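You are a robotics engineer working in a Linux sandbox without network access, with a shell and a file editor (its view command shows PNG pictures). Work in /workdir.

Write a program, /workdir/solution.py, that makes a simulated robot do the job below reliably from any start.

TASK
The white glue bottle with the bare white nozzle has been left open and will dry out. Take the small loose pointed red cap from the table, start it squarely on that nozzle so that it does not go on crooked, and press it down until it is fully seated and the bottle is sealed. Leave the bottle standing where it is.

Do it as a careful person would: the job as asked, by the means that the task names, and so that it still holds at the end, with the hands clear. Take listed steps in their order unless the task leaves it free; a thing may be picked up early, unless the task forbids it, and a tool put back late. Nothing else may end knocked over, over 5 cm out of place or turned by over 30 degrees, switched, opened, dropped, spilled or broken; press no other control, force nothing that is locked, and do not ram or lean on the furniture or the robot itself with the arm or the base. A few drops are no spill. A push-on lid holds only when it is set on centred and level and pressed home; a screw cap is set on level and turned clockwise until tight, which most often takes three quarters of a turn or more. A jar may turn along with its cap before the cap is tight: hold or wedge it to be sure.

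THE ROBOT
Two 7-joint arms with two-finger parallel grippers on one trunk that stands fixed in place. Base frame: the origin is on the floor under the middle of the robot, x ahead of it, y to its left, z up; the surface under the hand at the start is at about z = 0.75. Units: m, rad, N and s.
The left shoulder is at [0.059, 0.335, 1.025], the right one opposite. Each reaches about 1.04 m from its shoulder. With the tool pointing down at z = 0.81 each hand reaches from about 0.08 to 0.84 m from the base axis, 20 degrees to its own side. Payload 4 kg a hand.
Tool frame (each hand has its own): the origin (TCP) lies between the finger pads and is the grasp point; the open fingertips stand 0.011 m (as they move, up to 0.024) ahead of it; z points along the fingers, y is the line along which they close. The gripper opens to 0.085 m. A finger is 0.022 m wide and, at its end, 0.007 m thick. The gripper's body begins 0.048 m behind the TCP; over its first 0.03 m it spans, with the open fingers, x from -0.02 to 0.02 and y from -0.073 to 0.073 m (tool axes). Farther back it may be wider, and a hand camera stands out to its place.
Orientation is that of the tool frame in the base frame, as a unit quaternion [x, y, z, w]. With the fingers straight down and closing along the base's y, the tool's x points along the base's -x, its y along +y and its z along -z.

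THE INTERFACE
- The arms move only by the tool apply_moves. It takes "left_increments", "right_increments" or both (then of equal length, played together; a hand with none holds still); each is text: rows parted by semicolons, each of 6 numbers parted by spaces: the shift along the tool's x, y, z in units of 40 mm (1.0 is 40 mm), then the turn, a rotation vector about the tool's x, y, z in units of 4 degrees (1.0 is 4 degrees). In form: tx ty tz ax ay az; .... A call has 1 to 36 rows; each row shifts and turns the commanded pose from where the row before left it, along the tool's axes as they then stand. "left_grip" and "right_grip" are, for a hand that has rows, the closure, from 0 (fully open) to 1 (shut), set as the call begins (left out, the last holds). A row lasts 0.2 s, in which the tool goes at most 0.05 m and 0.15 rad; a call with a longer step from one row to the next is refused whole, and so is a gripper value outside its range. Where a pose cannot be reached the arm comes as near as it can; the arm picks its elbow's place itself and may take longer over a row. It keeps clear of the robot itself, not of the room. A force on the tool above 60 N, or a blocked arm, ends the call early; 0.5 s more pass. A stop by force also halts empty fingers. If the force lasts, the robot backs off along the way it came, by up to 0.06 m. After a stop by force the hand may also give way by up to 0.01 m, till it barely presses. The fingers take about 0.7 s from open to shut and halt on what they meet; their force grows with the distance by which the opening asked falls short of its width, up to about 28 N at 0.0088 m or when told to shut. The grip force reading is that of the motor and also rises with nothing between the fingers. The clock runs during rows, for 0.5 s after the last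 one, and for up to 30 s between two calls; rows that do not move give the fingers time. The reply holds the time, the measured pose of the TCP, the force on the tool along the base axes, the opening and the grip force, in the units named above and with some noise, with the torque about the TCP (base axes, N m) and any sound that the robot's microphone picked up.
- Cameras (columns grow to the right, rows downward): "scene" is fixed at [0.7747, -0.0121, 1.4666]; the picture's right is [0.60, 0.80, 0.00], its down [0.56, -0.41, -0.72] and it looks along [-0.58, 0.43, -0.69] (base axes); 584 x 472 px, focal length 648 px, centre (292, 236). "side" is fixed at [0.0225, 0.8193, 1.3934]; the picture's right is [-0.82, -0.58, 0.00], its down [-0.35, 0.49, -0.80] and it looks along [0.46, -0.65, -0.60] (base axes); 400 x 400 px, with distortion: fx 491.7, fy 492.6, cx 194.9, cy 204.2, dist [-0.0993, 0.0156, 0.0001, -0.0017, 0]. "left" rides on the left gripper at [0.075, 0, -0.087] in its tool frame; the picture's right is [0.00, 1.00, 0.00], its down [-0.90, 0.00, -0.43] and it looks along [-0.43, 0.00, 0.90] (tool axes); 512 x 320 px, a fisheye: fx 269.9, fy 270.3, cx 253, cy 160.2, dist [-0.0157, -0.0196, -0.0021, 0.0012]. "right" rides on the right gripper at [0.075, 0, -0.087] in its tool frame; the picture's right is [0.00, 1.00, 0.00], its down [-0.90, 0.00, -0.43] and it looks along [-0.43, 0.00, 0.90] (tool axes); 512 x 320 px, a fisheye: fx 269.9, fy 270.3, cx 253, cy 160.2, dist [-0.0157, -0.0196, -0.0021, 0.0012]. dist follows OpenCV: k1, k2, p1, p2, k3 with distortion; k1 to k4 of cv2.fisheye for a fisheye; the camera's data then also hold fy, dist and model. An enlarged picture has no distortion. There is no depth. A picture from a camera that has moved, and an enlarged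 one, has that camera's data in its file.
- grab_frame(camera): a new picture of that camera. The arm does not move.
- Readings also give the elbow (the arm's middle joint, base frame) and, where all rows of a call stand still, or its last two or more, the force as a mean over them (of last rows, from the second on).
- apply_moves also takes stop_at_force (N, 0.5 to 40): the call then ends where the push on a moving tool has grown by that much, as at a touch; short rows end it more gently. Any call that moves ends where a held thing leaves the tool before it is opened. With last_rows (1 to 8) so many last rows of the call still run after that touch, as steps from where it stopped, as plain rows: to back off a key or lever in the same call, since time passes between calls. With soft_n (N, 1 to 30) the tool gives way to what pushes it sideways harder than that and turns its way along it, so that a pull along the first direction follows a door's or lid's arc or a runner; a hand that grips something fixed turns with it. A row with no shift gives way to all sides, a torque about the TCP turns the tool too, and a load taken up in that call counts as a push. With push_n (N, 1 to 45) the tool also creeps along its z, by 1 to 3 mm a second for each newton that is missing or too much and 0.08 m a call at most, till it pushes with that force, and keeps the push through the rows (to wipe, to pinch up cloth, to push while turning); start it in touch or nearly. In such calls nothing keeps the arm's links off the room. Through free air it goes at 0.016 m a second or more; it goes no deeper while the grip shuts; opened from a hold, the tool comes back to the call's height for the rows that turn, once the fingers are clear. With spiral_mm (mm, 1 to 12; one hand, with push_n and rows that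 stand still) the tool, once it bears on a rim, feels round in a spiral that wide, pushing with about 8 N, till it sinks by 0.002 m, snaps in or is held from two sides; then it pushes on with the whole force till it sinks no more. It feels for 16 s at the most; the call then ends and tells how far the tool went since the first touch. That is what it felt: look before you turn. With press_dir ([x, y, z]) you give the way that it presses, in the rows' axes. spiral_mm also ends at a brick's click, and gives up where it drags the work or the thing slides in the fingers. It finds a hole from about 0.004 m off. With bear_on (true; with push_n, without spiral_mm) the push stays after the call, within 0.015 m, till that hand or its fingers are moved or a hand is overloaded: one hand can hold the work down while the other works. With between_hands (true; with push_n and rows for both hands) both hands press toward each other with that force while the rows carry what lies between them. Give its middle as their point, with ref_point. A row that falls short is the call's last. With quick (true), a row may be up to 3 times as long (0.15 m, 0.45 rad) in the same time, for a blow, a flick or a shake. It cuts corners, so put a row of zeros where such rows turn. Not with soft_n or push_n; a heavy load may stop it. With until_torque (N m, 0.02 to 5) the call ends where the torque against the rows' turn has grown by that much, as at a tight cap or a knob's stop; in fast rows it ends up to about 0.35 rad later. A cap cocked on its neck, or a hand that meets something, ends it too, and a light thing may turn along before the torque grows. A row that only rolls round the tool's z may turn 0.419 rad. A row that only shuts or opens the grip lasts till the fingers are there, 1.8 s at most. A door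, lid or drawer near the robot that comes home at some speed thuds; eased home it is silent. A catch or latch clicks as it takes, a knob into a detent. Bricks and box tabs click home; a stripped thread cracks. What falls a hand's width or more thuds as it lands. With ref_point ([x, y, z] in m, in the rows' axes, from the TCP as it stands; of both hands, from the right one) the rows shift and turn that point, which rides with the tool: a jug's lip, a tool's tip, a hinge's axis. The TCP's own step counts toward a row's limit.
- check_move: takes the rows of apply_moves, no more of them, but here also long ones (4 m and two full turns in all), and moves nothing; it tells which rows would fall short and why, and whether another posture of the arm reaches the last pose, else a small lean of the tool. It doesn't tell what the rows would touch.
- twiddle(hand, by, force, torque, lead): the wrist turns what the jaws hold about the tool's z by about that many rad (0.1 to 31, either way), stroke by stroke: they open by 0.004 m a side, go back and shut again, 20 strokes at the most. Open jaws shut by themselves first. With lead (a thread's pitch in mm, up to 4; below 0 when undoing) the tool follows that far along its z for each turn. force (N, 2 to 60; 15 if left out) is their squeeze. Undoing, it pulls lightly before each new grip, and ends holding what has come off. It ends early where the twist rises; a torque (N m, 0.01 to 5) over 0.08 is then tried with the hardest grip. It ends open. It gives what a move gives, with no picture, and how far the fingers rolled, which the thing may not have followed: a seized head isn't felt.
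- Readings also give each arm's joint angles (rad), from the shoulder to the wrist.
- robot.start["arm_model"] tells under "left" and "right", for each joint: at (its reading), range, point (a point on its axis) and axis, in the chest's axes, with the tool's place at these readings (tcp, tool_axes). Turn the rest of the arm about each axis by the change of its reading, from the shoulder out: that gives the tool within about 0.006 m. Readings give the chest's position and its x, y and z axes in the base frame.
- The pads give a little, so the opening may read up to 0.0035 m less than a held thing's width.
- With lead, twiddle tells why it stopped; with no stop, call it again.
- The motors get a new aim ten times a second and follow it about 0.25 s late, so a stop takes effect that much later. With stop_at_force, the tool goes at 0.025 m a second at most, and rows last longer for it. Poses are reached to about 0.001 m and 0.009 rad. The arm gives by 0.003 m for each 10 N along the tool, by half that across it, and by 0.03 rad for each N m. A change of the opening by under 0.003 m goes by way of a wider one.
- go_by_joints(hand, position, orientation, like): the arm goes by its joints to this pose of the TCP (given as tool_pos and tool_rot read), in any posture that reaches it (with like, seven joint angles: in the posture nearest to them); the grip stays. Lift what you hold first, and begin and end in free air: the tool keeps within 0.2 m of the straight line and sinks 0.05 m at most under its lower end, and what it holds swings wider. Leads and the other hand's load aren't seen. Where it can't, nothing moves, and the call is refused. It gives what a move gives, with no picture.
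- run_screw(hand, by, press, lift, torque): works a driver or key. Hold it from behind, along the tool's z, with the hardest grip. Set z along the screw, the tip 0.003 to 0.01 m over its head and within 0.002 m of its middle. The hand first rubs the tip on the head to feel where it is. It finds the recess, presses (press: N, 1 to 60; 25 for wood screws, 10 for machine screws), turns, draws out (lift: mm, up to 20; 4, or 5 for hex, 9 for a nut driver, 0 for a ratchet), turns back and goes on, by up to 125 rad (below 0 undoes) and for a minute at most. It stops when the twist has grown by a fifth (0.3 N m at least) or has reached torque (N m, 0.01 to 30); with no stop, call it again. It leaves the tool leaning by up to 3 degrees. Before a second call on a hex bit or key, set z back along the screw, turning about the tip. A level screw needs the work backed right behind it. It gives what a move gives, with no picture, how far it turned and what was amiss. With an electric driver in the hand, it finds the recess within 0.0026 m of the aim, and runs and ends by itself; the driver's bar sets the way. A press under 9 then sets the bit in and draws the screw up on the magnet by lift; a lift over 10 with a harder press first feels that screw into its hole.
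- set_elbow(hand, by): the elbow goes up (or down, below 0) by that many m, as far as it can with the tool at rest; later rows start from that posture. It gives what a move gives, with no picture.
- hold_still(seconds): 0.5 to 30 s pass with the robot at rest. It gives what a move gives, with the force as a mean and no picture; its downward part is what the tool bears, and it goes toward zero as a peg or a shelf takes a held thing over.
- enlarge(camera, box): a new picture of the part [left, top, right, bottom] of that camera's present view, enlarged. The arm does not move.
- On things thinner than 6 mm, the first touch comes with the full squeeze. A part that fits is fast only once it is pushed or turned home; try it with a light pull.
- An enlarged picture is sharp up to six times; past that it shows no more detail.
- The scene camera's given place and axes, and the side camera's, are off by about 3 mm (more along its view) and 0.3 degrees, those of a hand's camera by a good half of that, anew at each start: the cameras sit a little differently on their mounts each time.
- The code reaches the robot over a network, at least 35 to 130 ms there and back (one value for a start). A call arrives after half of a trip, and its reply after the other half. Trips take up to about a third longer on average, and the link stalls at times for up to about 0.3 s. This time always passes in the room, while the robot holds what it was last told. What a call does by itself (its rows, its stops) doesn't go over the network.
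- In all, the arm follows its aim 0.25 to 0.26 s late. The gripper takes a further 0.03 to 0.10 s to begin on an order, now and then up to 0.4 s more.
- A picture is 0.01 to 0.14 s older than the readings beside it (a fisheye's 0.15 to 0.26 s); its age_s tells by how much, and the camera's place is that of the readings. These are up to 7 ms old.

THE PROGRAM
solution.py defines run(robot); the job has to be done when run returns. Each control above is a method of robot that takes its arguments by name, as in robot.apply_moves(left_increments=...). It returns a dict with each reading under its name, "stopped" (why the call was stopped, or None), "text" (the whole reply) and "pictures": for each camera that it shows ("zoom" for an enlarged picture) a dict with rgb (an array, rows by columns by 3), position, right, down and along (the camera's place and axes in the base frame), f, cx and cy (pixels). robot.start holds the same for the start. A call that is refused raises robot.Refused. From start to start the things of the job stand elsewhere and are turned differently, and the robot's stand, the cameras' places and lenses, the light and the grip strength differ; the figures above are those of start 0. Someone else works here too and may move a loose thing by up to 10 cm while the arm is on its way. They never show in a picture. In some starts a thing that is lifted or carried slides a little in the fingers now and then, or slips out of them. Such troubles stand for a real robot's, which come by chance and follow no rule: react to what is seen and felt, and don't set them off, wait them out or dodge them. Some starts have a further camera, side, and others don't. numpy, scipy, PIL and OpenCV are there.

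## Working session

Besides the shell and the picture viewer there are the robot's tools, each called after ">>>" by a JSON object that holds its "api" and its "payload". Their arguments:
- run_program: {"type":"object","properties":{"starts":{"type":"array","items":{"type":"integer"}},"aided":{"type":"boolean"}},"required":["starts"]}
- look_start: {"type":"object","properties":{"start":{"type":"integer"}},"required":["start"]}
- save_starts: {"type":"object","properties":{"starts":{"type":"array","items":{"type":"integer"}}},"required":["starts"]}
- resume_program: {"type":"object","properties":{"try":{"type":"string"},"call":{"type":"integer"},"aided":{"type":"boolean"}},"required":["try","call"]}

Start 0 reads:
time_s: 0.0
left_tool_pos: [0.407, 0.5534, 1.0249]
left_tool_rot: [0.0, 1.0, 0.0, 0.0]
left_ft_force: [-0.3, 0.3, -0.3]
left_torque: [-0.02, 0.01, 0.0]
left_gripper_width: 0.0851
left_grasp_force: 0.0
left_joint angles: [-0.206, 0.284, 0.489, 1.62, -0.138, 1.272, -2.423]
left_elbow: [0.1758, 0.3601, 1.4274]
right_tool_pos: [0.3714, 0.0602, 0.9901]
right_tool_rot: [0.0, 1.0, 0.0, 0.0]
right_ft_force: [-0.2, 0.8, -0.3]
right_torque: [-0.02, 0.01, -0.02]
right_gripper_width: 0.085
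right_grasp_force: 0.0
right_joint angles: [0.904, 0.494, 0.014, 1.386, -0.007, 1.262, 2.253]
right_elbow: [0.1869, -0.1775, 1.3962]
chest position: [-0.0001, -0.0, 1.0248]
chest axes: [[1.0, 0.0004, 0.0], [-0.0004, 1.0, 0.0], [0.0, 0.0, 1.0]]
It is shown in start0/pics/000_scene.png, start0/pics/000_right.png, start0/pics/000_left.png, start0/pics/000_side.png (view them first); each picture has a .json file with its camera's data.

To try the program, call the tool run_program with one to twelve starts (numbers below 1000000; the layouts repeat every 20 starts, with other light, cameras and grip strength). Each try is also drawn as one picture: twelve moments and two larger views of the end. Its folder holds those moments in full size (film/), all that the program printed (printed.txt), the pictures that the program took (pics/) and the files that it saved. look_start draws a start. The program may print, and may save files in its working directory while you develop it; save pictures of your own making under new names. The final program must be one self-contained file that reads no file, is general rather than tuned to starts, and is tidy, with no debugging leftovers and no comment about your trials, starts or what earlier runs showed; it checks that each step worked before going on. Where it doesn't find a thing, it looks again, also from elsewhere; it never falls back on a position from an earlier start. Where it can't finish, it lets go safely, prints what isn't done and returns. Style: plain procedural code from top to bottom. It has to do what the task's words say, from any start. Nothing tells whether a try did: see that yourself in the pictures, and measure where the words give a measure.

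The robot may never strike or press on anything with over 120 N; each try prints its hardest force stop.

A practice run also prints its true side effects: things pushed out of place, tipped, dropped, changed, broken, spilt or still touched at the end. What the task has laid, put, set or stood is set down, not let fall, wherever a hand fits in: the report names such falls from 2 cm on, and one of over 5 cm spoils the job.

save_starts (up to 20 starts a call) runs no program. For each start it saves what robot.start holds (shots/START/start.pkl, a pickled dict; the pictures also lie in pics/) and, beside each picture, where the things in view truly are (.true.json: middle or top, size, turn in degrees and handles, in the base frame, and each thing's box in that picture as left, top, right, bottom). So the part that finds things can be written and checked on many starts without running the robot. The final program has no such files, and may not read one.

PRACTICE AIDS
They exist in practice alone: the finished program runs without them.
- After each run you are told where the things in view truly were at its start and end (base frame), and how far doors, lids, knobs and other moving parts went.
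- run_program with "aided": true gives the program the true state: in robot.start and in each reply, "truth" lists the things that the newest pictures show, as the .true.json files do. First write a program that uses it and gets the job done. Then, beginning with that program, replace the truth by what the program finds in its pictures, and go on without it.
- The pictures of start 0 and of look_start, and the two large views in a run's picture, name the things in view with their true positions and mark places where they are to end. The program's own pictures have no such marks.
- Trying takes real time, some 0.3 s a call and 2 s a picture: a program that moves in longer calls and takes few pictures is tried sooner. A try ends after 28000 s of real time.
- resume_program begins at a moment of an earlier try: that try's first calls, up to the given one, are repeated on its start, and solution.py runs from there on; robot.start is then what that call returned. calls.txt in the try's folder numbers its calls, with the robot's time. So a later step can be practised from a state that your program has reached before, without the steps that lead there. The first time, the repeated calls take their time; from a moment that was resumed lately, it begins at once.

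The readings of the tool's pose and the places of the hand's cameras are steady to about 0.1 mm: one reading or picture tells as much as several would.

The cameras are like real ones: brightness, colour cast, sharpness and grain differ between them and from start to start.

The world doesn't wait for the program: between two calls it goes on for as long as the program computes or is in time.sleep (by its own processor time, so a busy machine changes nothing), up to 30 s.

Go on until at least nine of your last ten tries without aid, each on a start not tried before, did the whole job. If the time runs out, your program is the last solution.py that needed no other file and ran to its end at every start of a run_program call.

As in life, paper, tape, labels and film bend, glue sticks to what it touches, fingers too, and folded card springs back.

```bash
cd /workdir; ls -laR . | head -50; cat start0/pics/*.json; nproc; python3 -V; pip list 2>/dev/null
```

```text
.:
total 16
drwxr-xr-x  4 agent agent 4096 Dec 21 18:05 .
drwxr-xr-x 22 root  root  4096 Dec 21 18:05 ..
drwxr-xr-x  2 agent agent 4096 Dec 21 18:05 pics
drwxr-xr-x  3 agent agent 4096 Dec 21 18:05 start0

./pics:
total 8
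drwxr-xr-x 2 agent agent 4096 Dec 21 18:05 .
drwxr-xr-x 4 agent agent 4096 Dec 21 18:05 ..

./start0:
total 12
drwxr-xr-x 3 agent agent 4096 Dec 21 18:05 .
drwxr-xr-x 4 agent agent 4096 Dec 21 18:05 ..
drwxr-xr-x 2 agent agent 4096 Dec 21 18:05 pics

./start0/pics:
total 1060
drwxr-xr-x 2 agent agent   4096 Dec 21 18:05 .
drwxr-xr-x 3 agent agent   4096 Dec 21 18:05 ..
-rw-r--r-- 1 agent agent    272 Jan  1  1970 000_left.json
-rw-r--r-- 1 agent agent 234141 Jan  1  1970 000_left.png
-rw-r--r-- 1 agent agent    273 Jan  1  1970 000_right.json
-rw-r--r-- 1 agent agent 233942 Jan  1  1970 000_right.png
-rw-r--r-- 1 agent agent    196 Jan  1  1970 000_scene.json
-rw-r--r-- 1 agent agent 351598 Jan  1  1970 000_scene.png
-rw-r--r-- 1 agent agent    277 Jan  1  1970 000_side.json
-rw-r--r-- 1 agent agent 232066 Jan  1  1970 000_side.png
{"position": [0.3324, 0.553, 1.1121], "right": [-0.0016, 1.0, 0.0001], "down": [0.9025, 0.0014, 0.4306], "along": [0.4306, 0.0008, -0.9025], "f": 269.9, "cx": 253.0, "cy": 160.2, "fy": 270.3, "dist": [-0.0157, -0.0196, -0.0021, 0.0012], "model": "fisheye", "age_s": 0.222}{"position": [0.2966, 0.0604, 1.0765], "right": [-0.0014, 1.0, 0.0002], "down": [0.9025, 0.0012, 0.4308], "along": [0.4308, 0.0008, -0.9025], "f": 269.9, "cx": 253.0, "cy": 160.2, "fy": 270.3, "dist": [-0.0157, -0.0196, -0.0021, 0.0012], "model": "fisheye", "age_s": 0.166}{"position": [0.7747, -0.0121, 1.4666], "right": [0.5959, 0.803, 0.0], "down": [0.5579, -0.414, -0.7193], "along": [-0.5776, 0.4287, -0.6947], "f": 648.4, "cx": 292.0, "cy": 236.0, "age_s": 0.065}{"position": [0.0225, 0.8193, 1.3934], "right": [-0.8171, -0.5765, 0.0], "down": [-0.3466, 0.4913, -0.799], "along": [0.4606, -0.6529, -0.6013], "f": 491.7, "cx": 194.9, "cy": 204.2, "fy": 492.6, "dist": [-0.0993, 0.0156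, 0.0001, -0.0017, 0], "model": "radial", "age_s": 0.089}2
Python 3.13.15
```

View /workdir/start0/pics/000_scene.png

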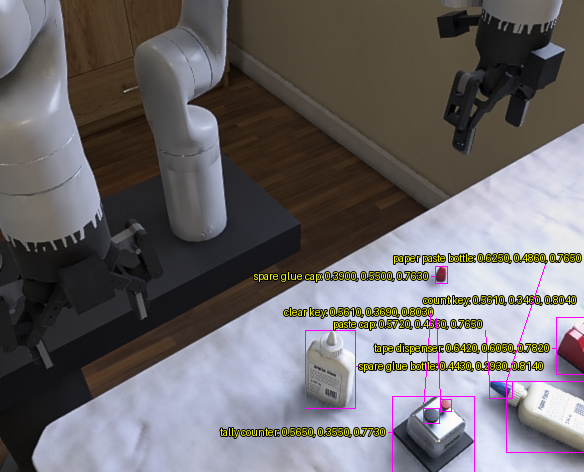

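View /workdir/start0/pics/000_right.png

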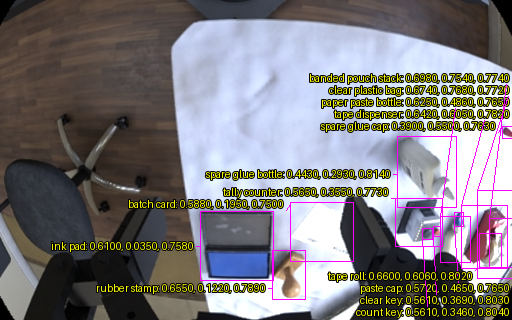

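View /workdir/start0/pics/000_left.png

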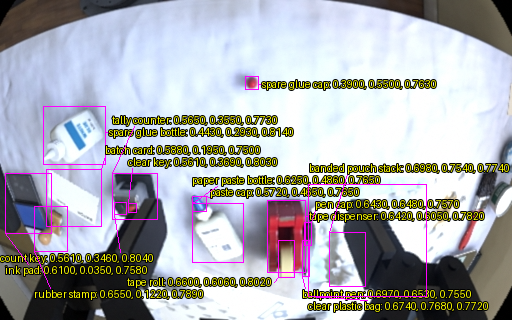

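View /workdir/start0/pics/000_side.png

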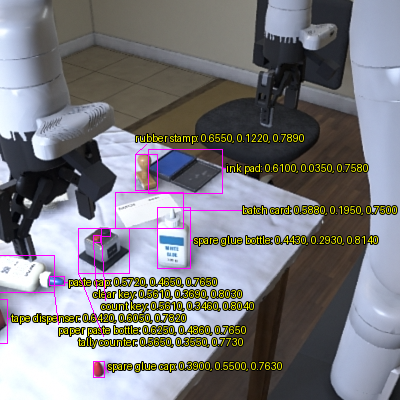

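>>> {"api": "save_starts", "payload": {"starts": [0,1,2,3,4,5,6,7,8,9,10,11,12,13,14,15,16,17,18,19]}}

```text
shots/0: start.pkl, pics/000_scene.true.json, pics/000_right.true.json, pics/000_left.true.json, pics/000_side.true.json
shots/1: start.pkl, pics/000_scene.true.json, pics/000_right.true.json, pics/000_left.true.json, pics/000_side.true.json
shots/2: start.pkl, pics/000_scene.true.json, pics/000_right.true.json, pics/000_left.true.json, pics/000_side.true.json
shots/3: start.pkl, pics/000_scene.true.json, pics/000_right.true.json, pics/000_left.true.json, pics/000_side.true.json
shots/4: start.pkl, pics/000_scene.true.json, pics/000_right.true.json, pics/000_left.true.json, pics/000_side.true.json
shots/5: start.pkl, pics/000_scene.true.json, pics/000_right.true.json, pics/000_left.true.json, pics/000_side.true.json
shots/6: start.pkl, pics/000_scene.true.json, pics/000_right.true.json, pics/000_left.true.json, pics/000_side.true.json
shots/7: start.pkl, pics/000_scene.true.json, pics/000_right.true.json, pics/000_left.true.json, pics/000_side.true.json
shots/8: start.pkl, pics/000_scene.true.json, pics/000_right.true.json, pics/000_left.true.json, pics/000_side.true.json
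shots/9: start.pkl, pics/000_scene.true.json, pics/000_right.true.json, pics/000_left.true.json, pics/000_side.true.json
shots/10: start.pkl, pics/000_scene.true.json, pics/000_right.true.json, pics/000_left.true.json, pics/000_side.true.json
shots/11: start.pkl, pics/000_scene.true.json, pics/000_right.true.json, pics/000_left.true.json, pics/000_side.true.json
shots/12: start.pkl, pics/000_scene.true.json, pics/000_right.true.json, pics/000_left.true.json, pics/000_side.true.json
shots/13: start.pkl, pics/000_scene.true.json, pics/000_right.true.json, pics/000_left.true.json, pics/000_side.true.json
shots/14: start.pkl, pics/000_scene.true.json, pics/000_right.true.json, pics/000_left.true.json, pics/000_side.true.json
shots/15: start.pkl, pics/000_scene.true.json, pics/000_right.true.json, pics/000_left.true.json, pics/000_side.true.json
shots/16: start.pkl, pics/000_scene.true.json, pics/000_right.true.json, pics/000_left.true.json, pics/000_side.true.json
shots/17: start.pkl, pics/000_scene.true.json, pics/000_right.true.json, pics/000_left.true.json, pics/000_side.true.json
shots/18: start.pkl, pics/000_scene.true.json, pics/000_right.true.json, pics/000_left.true.json, pics/000_side.true.json
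shots/19: start.pkl, pics/000_scene.true.json, pics/000_right.true.json, pics/000_left.true.json, pics/000_side.true.json
```

```bash
cd /workdir; ls -R shots/0; cat shots/0/pics/000_scene.true.json; echo; python3 -c "
import pickle,numpy as np
s=pickle.load(open('shots/0/start.pkl','rb'))
for k,v in s.items():
    if k=='pictures':
        for c,p in v.items(): print(c,{a:(b.shape if a=='rgb' else b) for a,b in p.items()})
    else: print(k,repr(v))
"; python3 -c "import cv2,scipy,numpy;print(cv2.__version__,scipy.__version__,numpy.__version__)"; python3 -c "import matplotlib"; python3 -c "import sklearn"; python3 -c "import torch"
```

```text
shots/0:
pics
start.pkl

shots/0/pics:
000_left.json
000_left.png
000_left.true.json
000_right.json
000_right.png
000_right.true.json
000_scene.json
000_scene.png
000_scene.true.json
000_side.json
000_side.png
000_side.true.json
{"time_s": 0.0, "things": [{"name": "spare glue bottle", "centre": [0.443, 0.293, 0.814], "size": [0.057, 0.03, 0.129], "yaw": 27.0, "tilt": 0, "foot_top_z": [0.75, 0.879], "box": [305, 330, 355, 408]}, {"name": "spare glue cap", "centre": [0.39, 0.55, 0.763], "size": [0.017, 0.017, 0.025], "yaw": 90.0, "tilt": 0, "foot_top_z": [0.75, 0.775], "box": [435, 266, 447, 283]}, {"name": "paste cap", "centre": [0.572, 0.465, 0.765], "size": [0.017, 0.017, 0.025], "yaw": 112.0, "tilt": 90, "foot_top_z": [0.756, 0.773], "box": [489, 381, 512, 398]}, {"name": "clear key", "centre": [0.561, 0.369, 0.803], "moves": "slides", "axis": [0.0, 0.0, -1.0], "now": -0.0, "shut_open": [0.0, 0.006], "box": [440, 399, 451, 411]}, {"name": "count key", "centre": [0.561, 0.346, 0.804], "moves": "slides", "axis": [0.0, 0.0, -1.0], "now": -0.0, "shut_open": [0.0, 0.006], "box": [423, 408, 439, 423]}, {"name": "tape roll", "centre":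 [0.66, 0.606, 0.802], "moves": "turns", "axis": [0.04, -1.0, 0.0], "pivot": [0.66, 0.606, 0.802], "now": -0.0, "shut_open": [0.0, 360.0]}, {"name": "tape dispenser", "centre": [0.642, 0.605, 0.782], "size": [0.135, 0.054, 0.064], "yaw": -178.0, "tilt": 0, "foot_top_z": [0.75, 0.814], "box": [556, 317, 584, 374]}, {"name": "ink pad", "centre": [0.61, 0.035, 0.758], "size": [0.11, 0.144, 0.016], "yaw": 90.0, "tilt": 0, "foot_top_z": [0.75, 0.766]}, {"name": "batch card", "centre": [0.588, 0.195, 0.75], "size": [0.127, 0.076, 0.001], "yaw": -118.0, "tilt": 0, "foot_top_z": [0.75, 0.751]}, {"name": "paper paste bottle", "centre": [0.625, 0.486, 0.765], "size": [0.057, 0.03, 0.129], "yaw": 112.0, "tilt": 90, "foot_top_z": [0.75, 0.78], "box": [506, 381, 584, 452]}, {"name": "tally counter", "centre": [0.565, 0.355, 0.773], "size": [0.07, 0.07, 0.046], "yaw": 90.0, "tilt": 0, "foot_top_z": [0.75, 0.796], "box": [392, 396, 474, 472]}, {"name": "rubber stamp", "centre": [0.655, 0.122, 0.789], "size": [0.062, 0.032, 0.078], "yaw": 152.0, "tilt": 0, "foot_top_z": [0.75, 0.828], "handles": [[0.655, 0.122, 0.811]]}, {"name": "pen cap", "centre": [0.643, 0.648, 0.757], "size": [0.013, 0.012, 0.042], "yaw": 89.0, "tilt": 89, "foot_top_z": [0.749, 0.764]}, {"name": "ballpoint pen", "centre": [0.697, 0.653, 0.755], "size": [0.008, 0.008, 0.141], "yaw": 89.0, "tilt": 89, "foot_top_z": [0.749, 0.761]}, {"name": "clear plastic bag", "centre": [0.674, 0.768, 0.772], "corners": [[0.54, 0.84, 0.782], [0.575, 0.653, 0.77], [0.803, 0.701, 0.775], [0.773, 0.861, 0.792]], "top_z": 0.811}, {"name": "banded pouch stack", "centre": [0.698, 0.754, 0.774], "size": [0.08, 0.134, 0.048], "yaw": 90.0, "tilt": 0, "foot_top_z": [0.75, 0.798]}]}
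stopped None
text 'time_s: 0.0\nleft_tool_pos: [0.407, 0.5534, 1.0249]\nleft_tool_rot: [0.0, 1.0, 0.0, 0.0]\nleft_ft_force: [-0.3, 0.3, -0.3]\nleft_torque: [-0.02, 0.01, 0.0]\nleft_gripper_width: 0.0851\nleft_grasp_force: 0.0\nleft_joint angles: [-0.206, 0.284, 0.489, 1.62, -0.138, 1.272, -2.423]\nleft_elbow: [0.1758, 0.3601, 1.4274]\nright_tool_pos: [0.3714, 0.0602, 0.9901]\nright_tool_rot: [0.0, 1.0, 0.0, 0.0]\nright_ft_force: [-0.2, 0.8, -0.3]\nright_torque: [-0.02, 0.01, -0.02]\nright_gripper_width: 0.085\nright_grasp_force: 0.0\nright_joint angles: [0.904, 0.494, 0.014, 1.386, -0.007, 1.262, 2.253]\nright_elbow: [0.1869, -0.1775, 1.3962]\nchest position: [-0.0001, -0.0, 1.0248]\nchest axes: [[1.0, 0.0004, 0.0], [-0.0004, 1.0, 0.0], [0.0, 0.0, 1.0]]'
time_s 0.0
left_tool_pos [0.407, 0.5534, 1.0249]
left_tool_rot [0.0, 1.0, 0.0, 0.0]
left_ft_force [-0.3, 0.3, -0.3]
left_torque [-0.02, 0.01, 0.0]
left_gripper_width 0.0851
left_grasp_force 0.0
left_joint angles [-0.206, 0.284, 0.489, 1.62, -0.138, 1.272, -2.423]
left_elbow [0.1758, 0.3601, 1.4274]
right_tool_pos [0.3714, 0.0602, 0.9901]
right_tool_rot [0.0, 1.0, 0.0, 0.0]
right_ft_force [-0.2, 0.8, -0.3]
right_torque [-0.02, 0.01, -0.02]
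right_gripper_width 0.085
right_grasp_force 0.0
right_joint angles [0.904, 0.494, 0.014, 1.386, -0.007, 1.262, 2.253]
right_elbow [0.1869, -0.1775, 1.3962]
chest position [-0.0001, -0.0, 1.0248]
chest axes [[1.0, 0.0004, 0.0], [-0.0004, 1.0, 0.0], [0.0, 0.0, 1.0]]
scene {'position': array([ 0.7747, -0.0121,  1.4666]), 'right': array([0.5959, 0.803 , 0.    ]), 'down': array([ 0.5579, -0.414 , -0.7193]), 'along': array([-0.5776,  0.4287, -0.6947]), 'f': 648.4, 'cx': 292.0, 'cy': 236.0, 'age_s': 0.065, 'rgb': (472, 584, 3)}
right {'position': array([0.2966, 0.0604, 1.0765]), 'right': array([-1.4e-03,  1.0e+00,  2.0e-04]), 'down': array([0.9025, 0.0012, 0.4308]), 'along': array([ 4.308e-01,  8.000e-04, -9.025e-01]), 'f': 269.9, 'cx': 253.0, 'cy': 160.2, 'fy': 270.3, 'dist': array([-0.0157, -0.0196, -0.0021,  0.0012]), 'model': 'fisheye', 'age_s': 0.166, 'rgb': (320, 512, 3)}
left {'position': array([0.3324, 0.553 , 1.1121]), 'right': array([-1.6e-03,  1.0e+00,  1.0e-04]), 'down': array([0.9025, 0.0014, 0.4306]), 'along': array([ 4.306e-01,  8.000e-04, -9.025e-01]), 'f': 269.9, 'cx': 253.0, 'cy': 160.2, 'fy': 270.3, 'dist': array([-0.0157, -0.0196, -0.0021,  0.0012]), 'model': 'fisheye', 'age_s': 0.222, 'rgb': (320, 512, 3)}
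side {'position': array([0.0225, 0.8193, 1.3934]), 'right': array([-0.8171, -0.5765,  0.    ]), 'down': array([-0.3466,  0.4913, -0.799 ]), 'along': array([ 0.4606, -0.6529, -0.6013]), 'f': 491.7, 'cx': 194.9, 'cy': 204.2, 'fy': 492.6, 'dist': array([-0.0993,  0.0156,  0.0001, -0.0017,  0.    ]), 'model': 'radial', 'age_s': 0.089, 'rgb': (400, 400, 3)}
arm_model {'left': {'at': [-0.20508, 0.28397, 0.48939, 1.62001, -0.13823, 1.27235, -2.42339], 'range': [[-3.05433, 3.05433], [-2.19911, 2.19911], [-3.05433, 3.05433], [0.03491, 2.53073], [-3.05433, 3.05433], [-2.04204, 2.04204], [-3.05433, 3.05433]], 'point': [[0.06, 0.33, -0.1284], [0.0589, 0.3353, 0.0], [0.1153, 0.3535, 0.2019], [0.177, 0.3606, 0.4031], [0.3309, 0.4868, 0.3409], [0.4072, 0.5533, 0.3097], [0.4073, 0.5532, 0.1423]], 'axis': [[0.0, 0.0, -1.0], [-0.2037, 0.979, 0.0], [0.2744, 0.0571, 0.9599], [-0.6216, 0.7722, 0.1317], [0.7194, 0.6292, -0.2942], [-0.6584, 0.7527, 0.0001], [-0.0001, 0.0, -1.0]], 'slides': [False, False, False, False, False, False, False], 'tcp': [0.4073, 0.5532, 0.0002], 'tool_axes': [[-1.0, -0.0004, 0.0001], [-0.0004, 1.0, 0.0], [-0.0001, 0.0, -1.0]]}, 'right': {'at': [0.90338, 0.49375, 0.01466, 1.38632, -0.00733, 1.26135, 2.25374], 'range': [[-3.05433, 3.05433], [-2.19911, 2.19911], [-3.05433, 3.05433], [0.03491, 2.53073], [-3.05433, 3.05433], [-2.04204, 2.04204], [-3.05433, 3.05433]], 'point': [[0.06, -0.33, -0.1284], [0.0642, -0.3333, 0.0], [0.131, -0.259, 0.1852], [0.1877, -0.1766, 0.3705], [0.308, -0.0186, 0.307], [0.3715, 0.0598, 0.2747], [0.3714, 0.06, 0.1073]], 'axis': [[0.0, 0.0, 1.0], [-0.7854, 0.619, 0.0], [-0.2934, -0.3722, -0.8805], [-0.7773, 0.6291, -0.007], [-0.6009, -0.7391, 0.3043], [-0.7759, 0.6309, 0.0], [-0.0001, -0.0001, 1.0]], 'slides': [False, False, False, False, False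, False, False], 'tcp': [0.3714, 0.06, -0.0348], 'tool_axes': [[-1.0, -0.0003, -0.0001], [-0.0003, 1.0, 0.0001], [0.0001, 0.0001, -1.0]]}}
4.12.0 1.16.1 2.3.5Traceback (most recent call last):
  File "<string>", line 1, in <module>
    import matplotlib
ModuleNotFoundError: No module named 'matplotlib'
Traceback (most recent call last):
  File "<string>", line 1, in <module>
    import sklearn
ModuleNotFoundError: No module named 'sklearn'
Traceback (most recent call last):
  File "<string>", line 1, in <module>
    import torch
ModuleNotFoundError: No module named 'torch'
```

```bash
cd /workdir; cat > /tmp/ls.py <<'E'
import pickle,json,numpy as np,cv2,glob
for i in range(20):
    s=pickle.load(open(f'shots/{i}/start.pkl','rb'))
    th={}
    for f in glob.glob(f'shots/{i}/pics/*.true.json'):
        for t in json.load(open(f))['things']: 
            th.setdefault(t['name'],t).setdefault('cams',[])
            if 'box' in t: th[t['name']]['cams'].append(f.split('_')[-1][:-10])
    print(i,list(s['pictures']),s['left_tool_pos'],s['right_tool_pos'],s['chest position'],np.round(s['pictures']['scene']['position'],2), s['left_tool_rot'])
    for n in th:
        if 'glue' in n: t=th[n];print('    ',n,t['centre'],t['size'],t['yaw'],t['tilt'],t['foot_top_z'],t['cams'])
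    b=np.array(th['spare glue bottle']['centre']);c=np.array(th['spare glue cap']['centre'])
    d=sorted((round(float(np.linalg.norm((np.array(t['centre'])-b)[:2])),3),n) for n,t in th.items() if n!='spare glue bottle')[:3]
    e=sorted((round(float(np.linalg.norm((np.array(t['centre'])-c)[:2])),3),n) for n,t in th.items() if n!='spare glue cap')[:3]
    print('     ',d,e, len(th))
ims=[]
for i in range(20):
    im=cv2.imread(f'shots/{i}/pics/000_scene.png'); im=cv2.resize(im,(480,388)); cv2.putText(im,str(i),(5,25),0,1,(0,255,0),2); ims.append(im)
cv2.imwrite('/tmp/a.png',np.vstack([np.hstack(ims[r*4:r*4+4]) for r in range(3)]))
cv2.imwrite('/tmp/b.png',np.vstack([np.hstack(ims[r*4:r*4+4]) for r in range(3,5)]))
E
python3 /tmp/ls.py
```

```text
0 ['scene', 'right', 'left', 'side'] [0.407, 0.5534, 1.0249] [0.3714, 0.0602, 0.9901] [-0.0001, -0.0, 1.0248] [ 0.77 -0.01  1.47] [0.0, 1.0, 0.0, 0.0]
     spare glue bottle [0.443, 0.293, 0.814] [0.057, 0.03, 0.129] 27.0 0 [0.75, 0.879] ['side', 'scene', 'right', 'left']
     spare glue cap [0.39, 0.55, 0.763] [0.017, 0.017, 0.025] 90.0 0 [0.75, 0.775] ['side', 'scene', 'right', 'left']
      [(0.129, 'count key'), (0.137, 'tally counter'), (0.14, 'clear key')] [(0.201, 'paste cap'), (0.244, 'paper paste bottle'), (0.249, 'clear key')] 16
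1 ['scene', 'right', 'left', 'side'] [0.4214, 0.1837, 1.0964] [0.4912, -0.2333, 1.031] [-0.0, 0.0, 1.0247] [0.96 0.31 1.47] [0.0, 1.0, 0.0, 0.0]
     spare glue bottle [0.585, -0.121, 0.814] [0.057, 0.03, 0.129] 117.0 0 [0.75, 0.879] ['side', 'scene', 'right', 'left']Traceback (most recent call last):
  File "/tmp/ls.py", line 12, in <module>
    b=np.array(th['spare glue bottle']['centre']);c=np.array(th['spare glue cap']['centre'])
                                                             ~~^^^^^^^^^^^^^^^^^^
KeyError: 'spare glue cap'
```

View /tmp/a.png

```text
The path /tmp/a.png does not exist. Please provide a valid path.
```

View /tmp/b.png

```text
The path /tmp/b.png does not exist. Please provide a valid path.
```

```bash
cd /workdir; cat > /tmp/ls.py <<'E'
import pickle,json,numpy as np,cv2,glob
for i in range(20):
    s=pickle.load(open(f'shots/{i}/start.pkl','rb'))
    th={}
    for f in glob.glob(f'shots/{i}/pics/*.true.json'):
        for t in json.load(open(f))['things']: 
            th.setdefault(t['name'],t).setdefault('cams',[])
            if 'box' in t: th[t['name']]['cams'].append(f.split('_')[-1][:-10])
    print(i,list(s['pictures']),s['left_tool_pos'],s['right_tool_pos'],s['chest position'],np.round(s['pictures']['scene']['position'],2), s['left_tool_rot'])
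    for n in th:
        if 'glue' in n: t=th[n];print('    ',n,t['centre'],t.get('size'),t.get('yaw'),t.get('tilt'),t.get('foot_top_z'),t['cams'])
    for nm in ['spare glue bottle','spare glue cap']:
      if nm in th:
        b=np.array(th[nm]['centre'])
        print('      ',sorted((round(float(np.linalg.norm((np.array(t['centre'])-b)[:2])),3),n) for n,t in th.items() if n!=nm)[:3])
    if i<4: print(list(th))
ims=[]
for i in range(20):
    im=cv2.imread(f'shots/{i}/pics/000_scene.png'); im=cv2.resize(im,(480,388)); cv2.putText(im,str(i),(5,25),0,1,(0,255,0),2); ims.append(im)
cv2.imwrite('/tmp/a.png',np.vstack([np.hstack(ims[r*4:r*4+4]) for r in range(3)]))
cv2.imwrite('/tmp/b.png',np.vstack([np.hstack(ims[r*4:r*4+4]) for r in range(3,5)]))
E
python3 /tmp/ls.py
```

```text
0 ['scene', 'right', 'left', 'side'] [0.407, 0.5534, 1.0249] [0.3714, 0.0602, 0.9901] [-0.0001, -0.0, 1.0248] [ 0.77 -0.01  1.47] [0.0, 1.0, 0.0, 0.0]
     spare glue bottle [0.443, 0.293, 0.814] [0.057, 0.03, 0.129] 27.0 0 [0.75, 0.879] ['side', 'scene', 'right', 'left']
     spare glue cap [0.39, 0.55, 0.763] [0.017, 0.017, 0.025] 90.0 0 [0.75, 0.775] ['side', 'scene', 'right', 'left']
       [(0.129, 'count key'), (0.137, 'tally counter'), (0.14, 'clear key')]
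       [(0.201, 'paste cap'), (0.244, 'paper paste bottle'), (0.249, 'clear key')]
['spare glue bottle', 'spare glue cap', 'paste cap', 'clear key', 'count key', 'tape roll', 'tape dispenser', 'ink pad', 'batch card', 'paper paste bottle', 'tally counter', 'rubber stamp', 'pen cap', 'ballpoint pen', 'clear plastic bag', 'banded pouch stack']
1 ['scene', 'right', 'left', 'side'] [0.4214, 0.1837, 1.0964] [0.4912, -0.2333, 1.031] [-0.0, 0.0, 1.0247] [0.96 0.31 1.47] [0.0, 1.0, 0.0, 0.0]
     spare glue bottle [0.585, -0.121, 0.814] [0.057, 0.03, 0.129] 117.0 0 [0.75, 0.879] ['side', 'scene', 'right', 'left']
       [(0.131, 'count key'), (0.139, 'tally counter'), (0.144, 'clear key')]
['spare glue bottle', 'batch card', 'rubber stamp', 'count key', 'ink pad', 'clear key', 'tally counter', 'paste cap']
2 ['scene', 'right', 'left', 'side'] [0.4022, 0.6112, 1.0316] [0.3749, 0.0317, 1.1088] [-0.0001, 0.0001, 1.0247] [-0.12  0.39  2.  ] [0.0, 1.0, 0.0, 0.0]
     spare glue bottle [0.44, 0.232, 0.814] [0.057, 0.03, 0.129] 85.0 0 [0.75, 0.879] ['side', 'scene', 'right', 'left']
     spare glue cap [0.39, 0.55, 0.763] [0.017, 0.017, 0.025] 90.0 0 [0.75, 0.775] ['side', 'scene', 'right', 'left']
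       [(0.166, 'count key'), (0.175, 'tally counter'), (0.183, 'clear key')]
       [(0.201, 'paste cap'), (0.244, 'paper paste bottle'), (0.249, 'clear key')]
['spare glue bottle', 'spare glue cap', 'tape roll', 'paste cap', 'tape dispenser', 'pen cap', 'clear key', 'paper paste bottle', 'count key', 'tally counter', 'clear plastic bag', 'ballpoint pen', 'green plastic bag', 'banded pouch stack', 'ink pad', 'rubber stamp']
3 ['scene', 'right', 'left', 'side'] [0.4375, 0.1409, 1.1157] [0.4859, -0.2435, 1.0429] [0.0002, -0.0001, 1.0249] [0.99 0.26 1.43] [0.0, 1.0, 0.0, 0.0]
     spare glue bottle [0.663, -0.016, 0.814] [0.057, 0.03, 0.129] 117.0 0 [0.75, 0.879] ['side', 'scene', 'right', 'left']
       [(0.192, 'paste cap'), (0.202, 'clear key'), (0.211, 'tally counter')]
['spare glue bottle', 'count key', 'batch card', 'clear key', 'tally counter', 'rubber stamp', 'ink pad', 'paste cap']
4 ['scene', 'right', 'left', 'side'] [0.5343, 0.0993, 1.0102] [0.5455, -0.3993, 1.026] [-0.0, -0.0001, 1.0248] [ 0.94 -0.47  1.51] [0.0, 1.0, 0.0, 0.0]
     spare glue bottle [0.545, -0.221, 0.814] [0.057, 0.03, 0.129] 37.0 0 [0.75, 0.879] ['side', 'scene', 'right', 'left']
     spare glue cap [0.735, 0.042, 0.763] [0.017, 0.017, 0.025] 45.0 0 [0.75, 0.775] ['side', 'scene', 'right', 'left']
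       [(0.15, 'batch card'), (0.167, 'count key'), (0.176, 'tally counter')]
       [(0.201, 'paste cap'), (0.249, 'clear key'), (0.261, 'tally counter')]
5 ['scene', 'right', 'left', 'side'] [0.4984, 0.2156, 1.0311] [0.5175, -0.1658, 1.0213] [0.0001, -0.0001, 1.0248] [ 0.83 -0.34  1.48] [0.0, 1.0, 0.001, 0.001]
     spare glue bottle [0.675, -0.019, 0.814] [0.057, 0.03, 0.129] 24.0 0 [0.75, 0.879] ['side', 'scene', 'right', 'left']
     spare glue cap [0.735, 0.042, 0.763] [0.017, 0.017, 0.025] 45.0 0 [0.75, 0.775] ['side', 'scene']
       [(0.086, 'spare glue cap'), (0.181, 'paste cap'), (0.195, 'clear key')]
       [(0.086, 'spare glue bottle'), (0.201, 'paste cap'), (0.243, 'paper paste bottle')]
6 ['scene', 'right', 'left', 'side'] [0.5101, 0.1873, 1.0169] [0.4095, -0.2093, 1.0959] [0.0001, -0.0001, 1.0248] [0.96 0.04 1.53] [0.0, 1.0, 0.0, 0.0]
     spare glue bottle [0.621, -0.103, 0.814] [0.057, 0.03, 0.129] 121.0 0 [0.75, 0.879] ['side', 'scene', 'right', 'left']
     spare glue cap [0.735, 0.042, 0.763] [0.017, 0.017, 0.025] 45.0 0 [0.75, 0.775] ['side', 'scene', 'left']
       [(0.149, 'clear key'), (0.151, 'count key'), (0.184, 'spare glue cap')]
       [(0.184, 'spare glue bottle'), (0.248, 'clear key'), (0.266, 'count key')]
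7 ['scene', 'right', 'left', 'side'] [0.5354, 0.0921, 1.0225] [0.4421, -0.3163, 1.064] [-0.0002, -0.0001, 1.025] [ 1.01 -0.65  1.71] [0.0, 1.0, 0.0, 0.0]
     spare glue bottle [0.496, -0.214, 0.814] [0.057, 0.03, 0.129] -148.0 0 [0.75, 0.879] ['side', 'scene', 'right', 'left']
     spare glue cap [0.7, 0.007, 0.763] [0.017, 0.017, 0.025] 45.0 0 [0.75, 0.775] ['side', 'scene', 'right', 'left']
       [(0.186, 'count key'), (0.194, 'batch card'), (0.194, 'tally counter')]
       [(0.201, 'paste cap'), (0.249, 'clear key'), (0.262, 'tally counter')]
8 ['scene', 'right', 'left', 'side'] [0.5385, 0.073, 1.06] [0.4789, -0.257, 1.0599] [-0.0001, -0.0, 1.0248] [ 1.08 -0.26  1.38] [0.0, 1.0, 0.0, 0.0]
     spare glue bottle [0.575, -0.189, 0.814] [0.057, 0.03, 0.129] 43.0 0 [0.75, 0.879] ['side', 'scene', 'right', 'left']
     spare glue cap [0.735, 0.042, 0.763] [0.017, 0.017, 0.025] 45.0 0 [0.75, 0.775] ['side', 'scene', 'right', 'left']
       [(0.141, 'count key'), (0.149, 'tally counter'), (0.154, 'clear key')]
       [(0.249, 'clear key'), (0.261, 'tally counter'), (0.266, 'count key')]
9 ['scene', 'right', 'left', 'side'] [0.4516, 0.0869, 1.0483] [0.4499, -0.3052, 1.0369] [0.0002, -0.0, 1.0249] [ 0.87 -0.43  1.46] [0.0, 1.0, 0.0, 0.0]
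     spare glue bottle [0.499, -0.163, 0.814] [0.057, 0.03, 0.129] 36.0 0 [0.75, 0.879] ['side', 'scene', 'right', 'left']
     spare glue cap [0.7, 0.078, 0.763] [0.017, 0.017, 0.025] 45.0 0 [0.75, 0.775] ['side', 'scene', 'right', 'left']
       [(0.175, 'batch card'), (0.18, 'count key'), (0.188, 'tally counter')]
       [(0.249, 'clear key'), (0.262, 'tally counter'), (0.267, 'count key')]
10 ['scene', 'right', 'left', 'side'] [0.442, 0.3166, 1.0411] [0.4531, -0.0791, 1.0412] [-0.0, 0.0001, 1.0248] [ 0.82 -0.23  1.48] [0.0, 1.0, 0.0, 0.0]
     spare glue bottle [0.599, 0.131, 0.814] [0.057, 0.03, 0.129] -157.0 0 [0.75, 0.879] ['side', 'scene', 'right', 'left']
     spare glue cap [0.7, 0.148, 0.763] [0.017, 0.017, 0.025] 45.0 0 [0.75, 0.775] ['side', 'scene']
       [(0.102, 'spare glue cap'), (0.241, 'paste cap'), (0.25, 'clear key')]
       [(0.102, 'spare glue bottle'), (0.201, 'paste cap'), (0.249, 'clear key')]
11 ['scene', 'right', 'left', 'side'] [0.4369, 0.1436, 1.0583] [0.4974, -0.2194, 1.0323] [0.0001, 0.0001, 1.0249] [ 0.13 -0.43  1.45] [0.0, 1.0, 0.0, 0.0]
     spare glue bottle [0.489, -0.1, 0.814] [0.057, 0.03, 0.129] 109.0 0 [0.75, 0.879] ['side', 'scene', 'right', 'left']
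     spare glue cap [0.7, 0.078, 0.763] [0.017, 0.017, 0.025] 45.0 0 [0.75, 0.775] ['side', 'scene', 'right', 'left']
       [(0.208, 'count key'), (0.214, 'tally counter'), (0.216, 'clear key')]
       [(0.202, 'paste cap'), (0.244, 'paper paste bottle'), (0.249, 'clear key')]
12 ['scene', 'right', 'left', 'side'] [0.3844, 0.5377, 1.0708] [0.376, 0.0126, 1.0156] [-0.0002, -0.0001, 1.0248] [0.82 0.69 1.85] [0.0, 1.0, 0.0, 0.0]
     spare glue bottle [0.357, 0.363, 0.814] [0.057, 0.03, 0.129] 127.0 0 [0.75, 0.879] ['side', 'scene', 'right', 'left']
     spare glue cap [0.44, 0.5, 0.763] [0.017, 0.017, 0.025] 90.0 0 [0.75, 0.775] ['side', 'scene', 'right', 'left']
       [(0.16, 'spare glue cap'), (0.258, 'clear key'), (0.263, 'count key')]
       [(0.16, 'spare glue bottle'), (0.201, 'paste cap'), (0.244, 'paper paste bottle')]
13 ['scene', 'right', 'left', 'side'] [0.4416, 0.1282, 1.0611] [0.4706, -0.2721, 1.0808] [0.0001, -0.0, 1.0248] [ 1.2  -0.31  1.75] [0.0, 1.0, 0.0, 0.0]
     spare glue bottle [0.66, -0.109, 0.814] [0.057, 0.03, 0.129] -131.0 0 [0.75, 0.879] ['side', 'scene', 'right', 'left']
     spare glue cap [0.7, 0.078, 0.763] [0.017, 0.017, 0.025] 45.0 0 [0.75, 0.775] ['side', 'scene', 'right', 'left']
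       [(0.07, 'clear key'), (0.079, 'tally counter'), (0.081, 'count key')]
       [(0.191, 'spare glue bottle'), (0.249, 'clear key'), (0.262, 'tally counter')]
14 ['scene', 'right', 'left', 'side'] [0.4364, 0.1444, 1.1147] [0.4753, -0.2635, 1.0226] [0.0, -0.0002, 1.0249] [ 0.8  -0.49  1.41] [0.0, 1.0, 0.0, 0.0]
     spare glue bottle [0.614, -0.144, 0.814] [0.057, 0.03, 0.129] -169.0 0 [0.75, 0.879] ['side', 'scene', 'right', 'left']
     spare glue cap [0.7, 0.007, 0.763] [0.017, 0.017, 0.025] 45.0 0 [0.75, 0.775] ['side', 'scene', 'right', 'left']
       [(0.126, 'clear key'), (0.13, 'count key'), (0.132, 'tally counter')]
       [(0.174, 'spare glue bottle'), (0.201, 'paste cap'), (0.244, 'paper paste bottle')]
15 ['scene', 'right', 'left', 'side'] [0.3415, 0.4773, 1.0219] [0.3724, 0.0529, 1.0367] [-0.0001, 0.0, 1.0247] [1.17 0.33 1.66] [0.0, 1.0, 0.0, 0.0]
     spare glue bottle [0.486, 0.356, 0.814] [0.057, 0.03, 0.129] -125.0 0 [0.75, 0.879] ['side', 'scene', 'right', 'left']
     spare glue cap [0.39, 0.5, 0.763] [0.017, 0.017, 0.025] 90.0 0 [0.75, 0.775] ['side', 'scene', 'right', 'left']
       [(0.084, 'clear key'), (0.094, 'tally counter'), (0.096, 'count key')]
       [(0.173, 'spare glue bottle'), (0.201, 'paste cap'), (0.244, 'paper paste bottle')]
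16 ['scene', 'right', 'left', 'side'] [0.4282, 0.1677, 1.0933] [0.4764, -0.2617, 1.0871] [0.0, 0.0001, 1.0245] [0.89 0.46 1.39] [0.0, 1.0, 0.0, 0.0]
     spare glue bottle [0.569, -0.06, 0.814] [0.057, 0.03, 0.129] -51.0 0 [0.75, 0.879] ['side', 'scene', 'right', 'left']
       [(0.217, 'clear key'), (0.217, 'count key'), (0.22, 'tally counter')]
17 ['scene', 'right', 'left', 'side'] [0.3337, 0.4763, 1.0688] [0.3761, 0.0042, 1.0389] [0.0001, -0.0001, 1.0248] [ 0.75 -0.27  1.84] [0.0, 1.0, 0.0, 0.0]
     spare glue bottle [0.331, 0.292, 0.814] [0.057, 0.03, 0.129] -173.0 0 [0.75, 0.879] ['side', 'scene', 'right', 'left']
     spare glue cap [0.39, 0.55, 0.763] [0.017, 0.017, 0.025] 90.0 0 [0.75, 0.775] ['side', 'scene', 'right', 'left']
       [(0.236, 'count key'), (0.242, 'tally counter'), (0.243, 'clear key')]
       [(0.201, 'paste cap'), (0.244, 'paper paste bottle'), (0.249, 'clear key')]
18 ['scene', 'right', 'left', 'side'] [0.4258, 0.1732, 1.064] [0.5061, -0.198, 1.0175] [-0.0001, 0.0001, 1.0249] [0.95 0.03 1.51] [0.0, 1.0, 0.0, 0.0]
     spare glue bottle [0.518, -0.074, 0.814] [0.057, 0.03, 0.129] -89.0 0 [0.75, 0.879] ['side', 'scene', 'right', 'left']
     spare glue cap [0.7, 0.078, 0.763] [0.017, 0.017, 0.025] 45.0 0 [0.75, 0.775] ['side', 'scene', 'right', 'left']
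       [(0.196, 'count key'), (0.2, 'clear key'), (0.201, 'tally counter')]
       [(0.202, 'paste cap'), (0.237, 'spare glue bottle'), (0.244, 'paper paste bottle')]
19 ['scene', 'right', 'left', 'side'] [0.4023, 0.4809, 1.1131] [0.3738, 0.0415, 1.0824] [-0.0, 0.0, 1.0247] [0.79 0.01 1.51] [0.0, 1.0, 0.0, 0.0]
     spare glue bottle [0.506, 0.282, 0.814] [0.057, 0.03, 0.129] -154.0 0 [0.75, 0.879] ['side', 'scene', 'right', 'left']
     spare glue cap [0.44, 0.5, 0.763] [0.017, 0.017, 0.025] 90.0 0 [0.75, 0.775] ['side', 'scene', 'right', 'left']
       [(0.106, 'count key'), (0.111, 'clear key'), (0.111, 'tally counter')]
       [(0.201, 'paste cap'), (0.228, 'spare glue bottle'), (0.249, 'clear key')]
```

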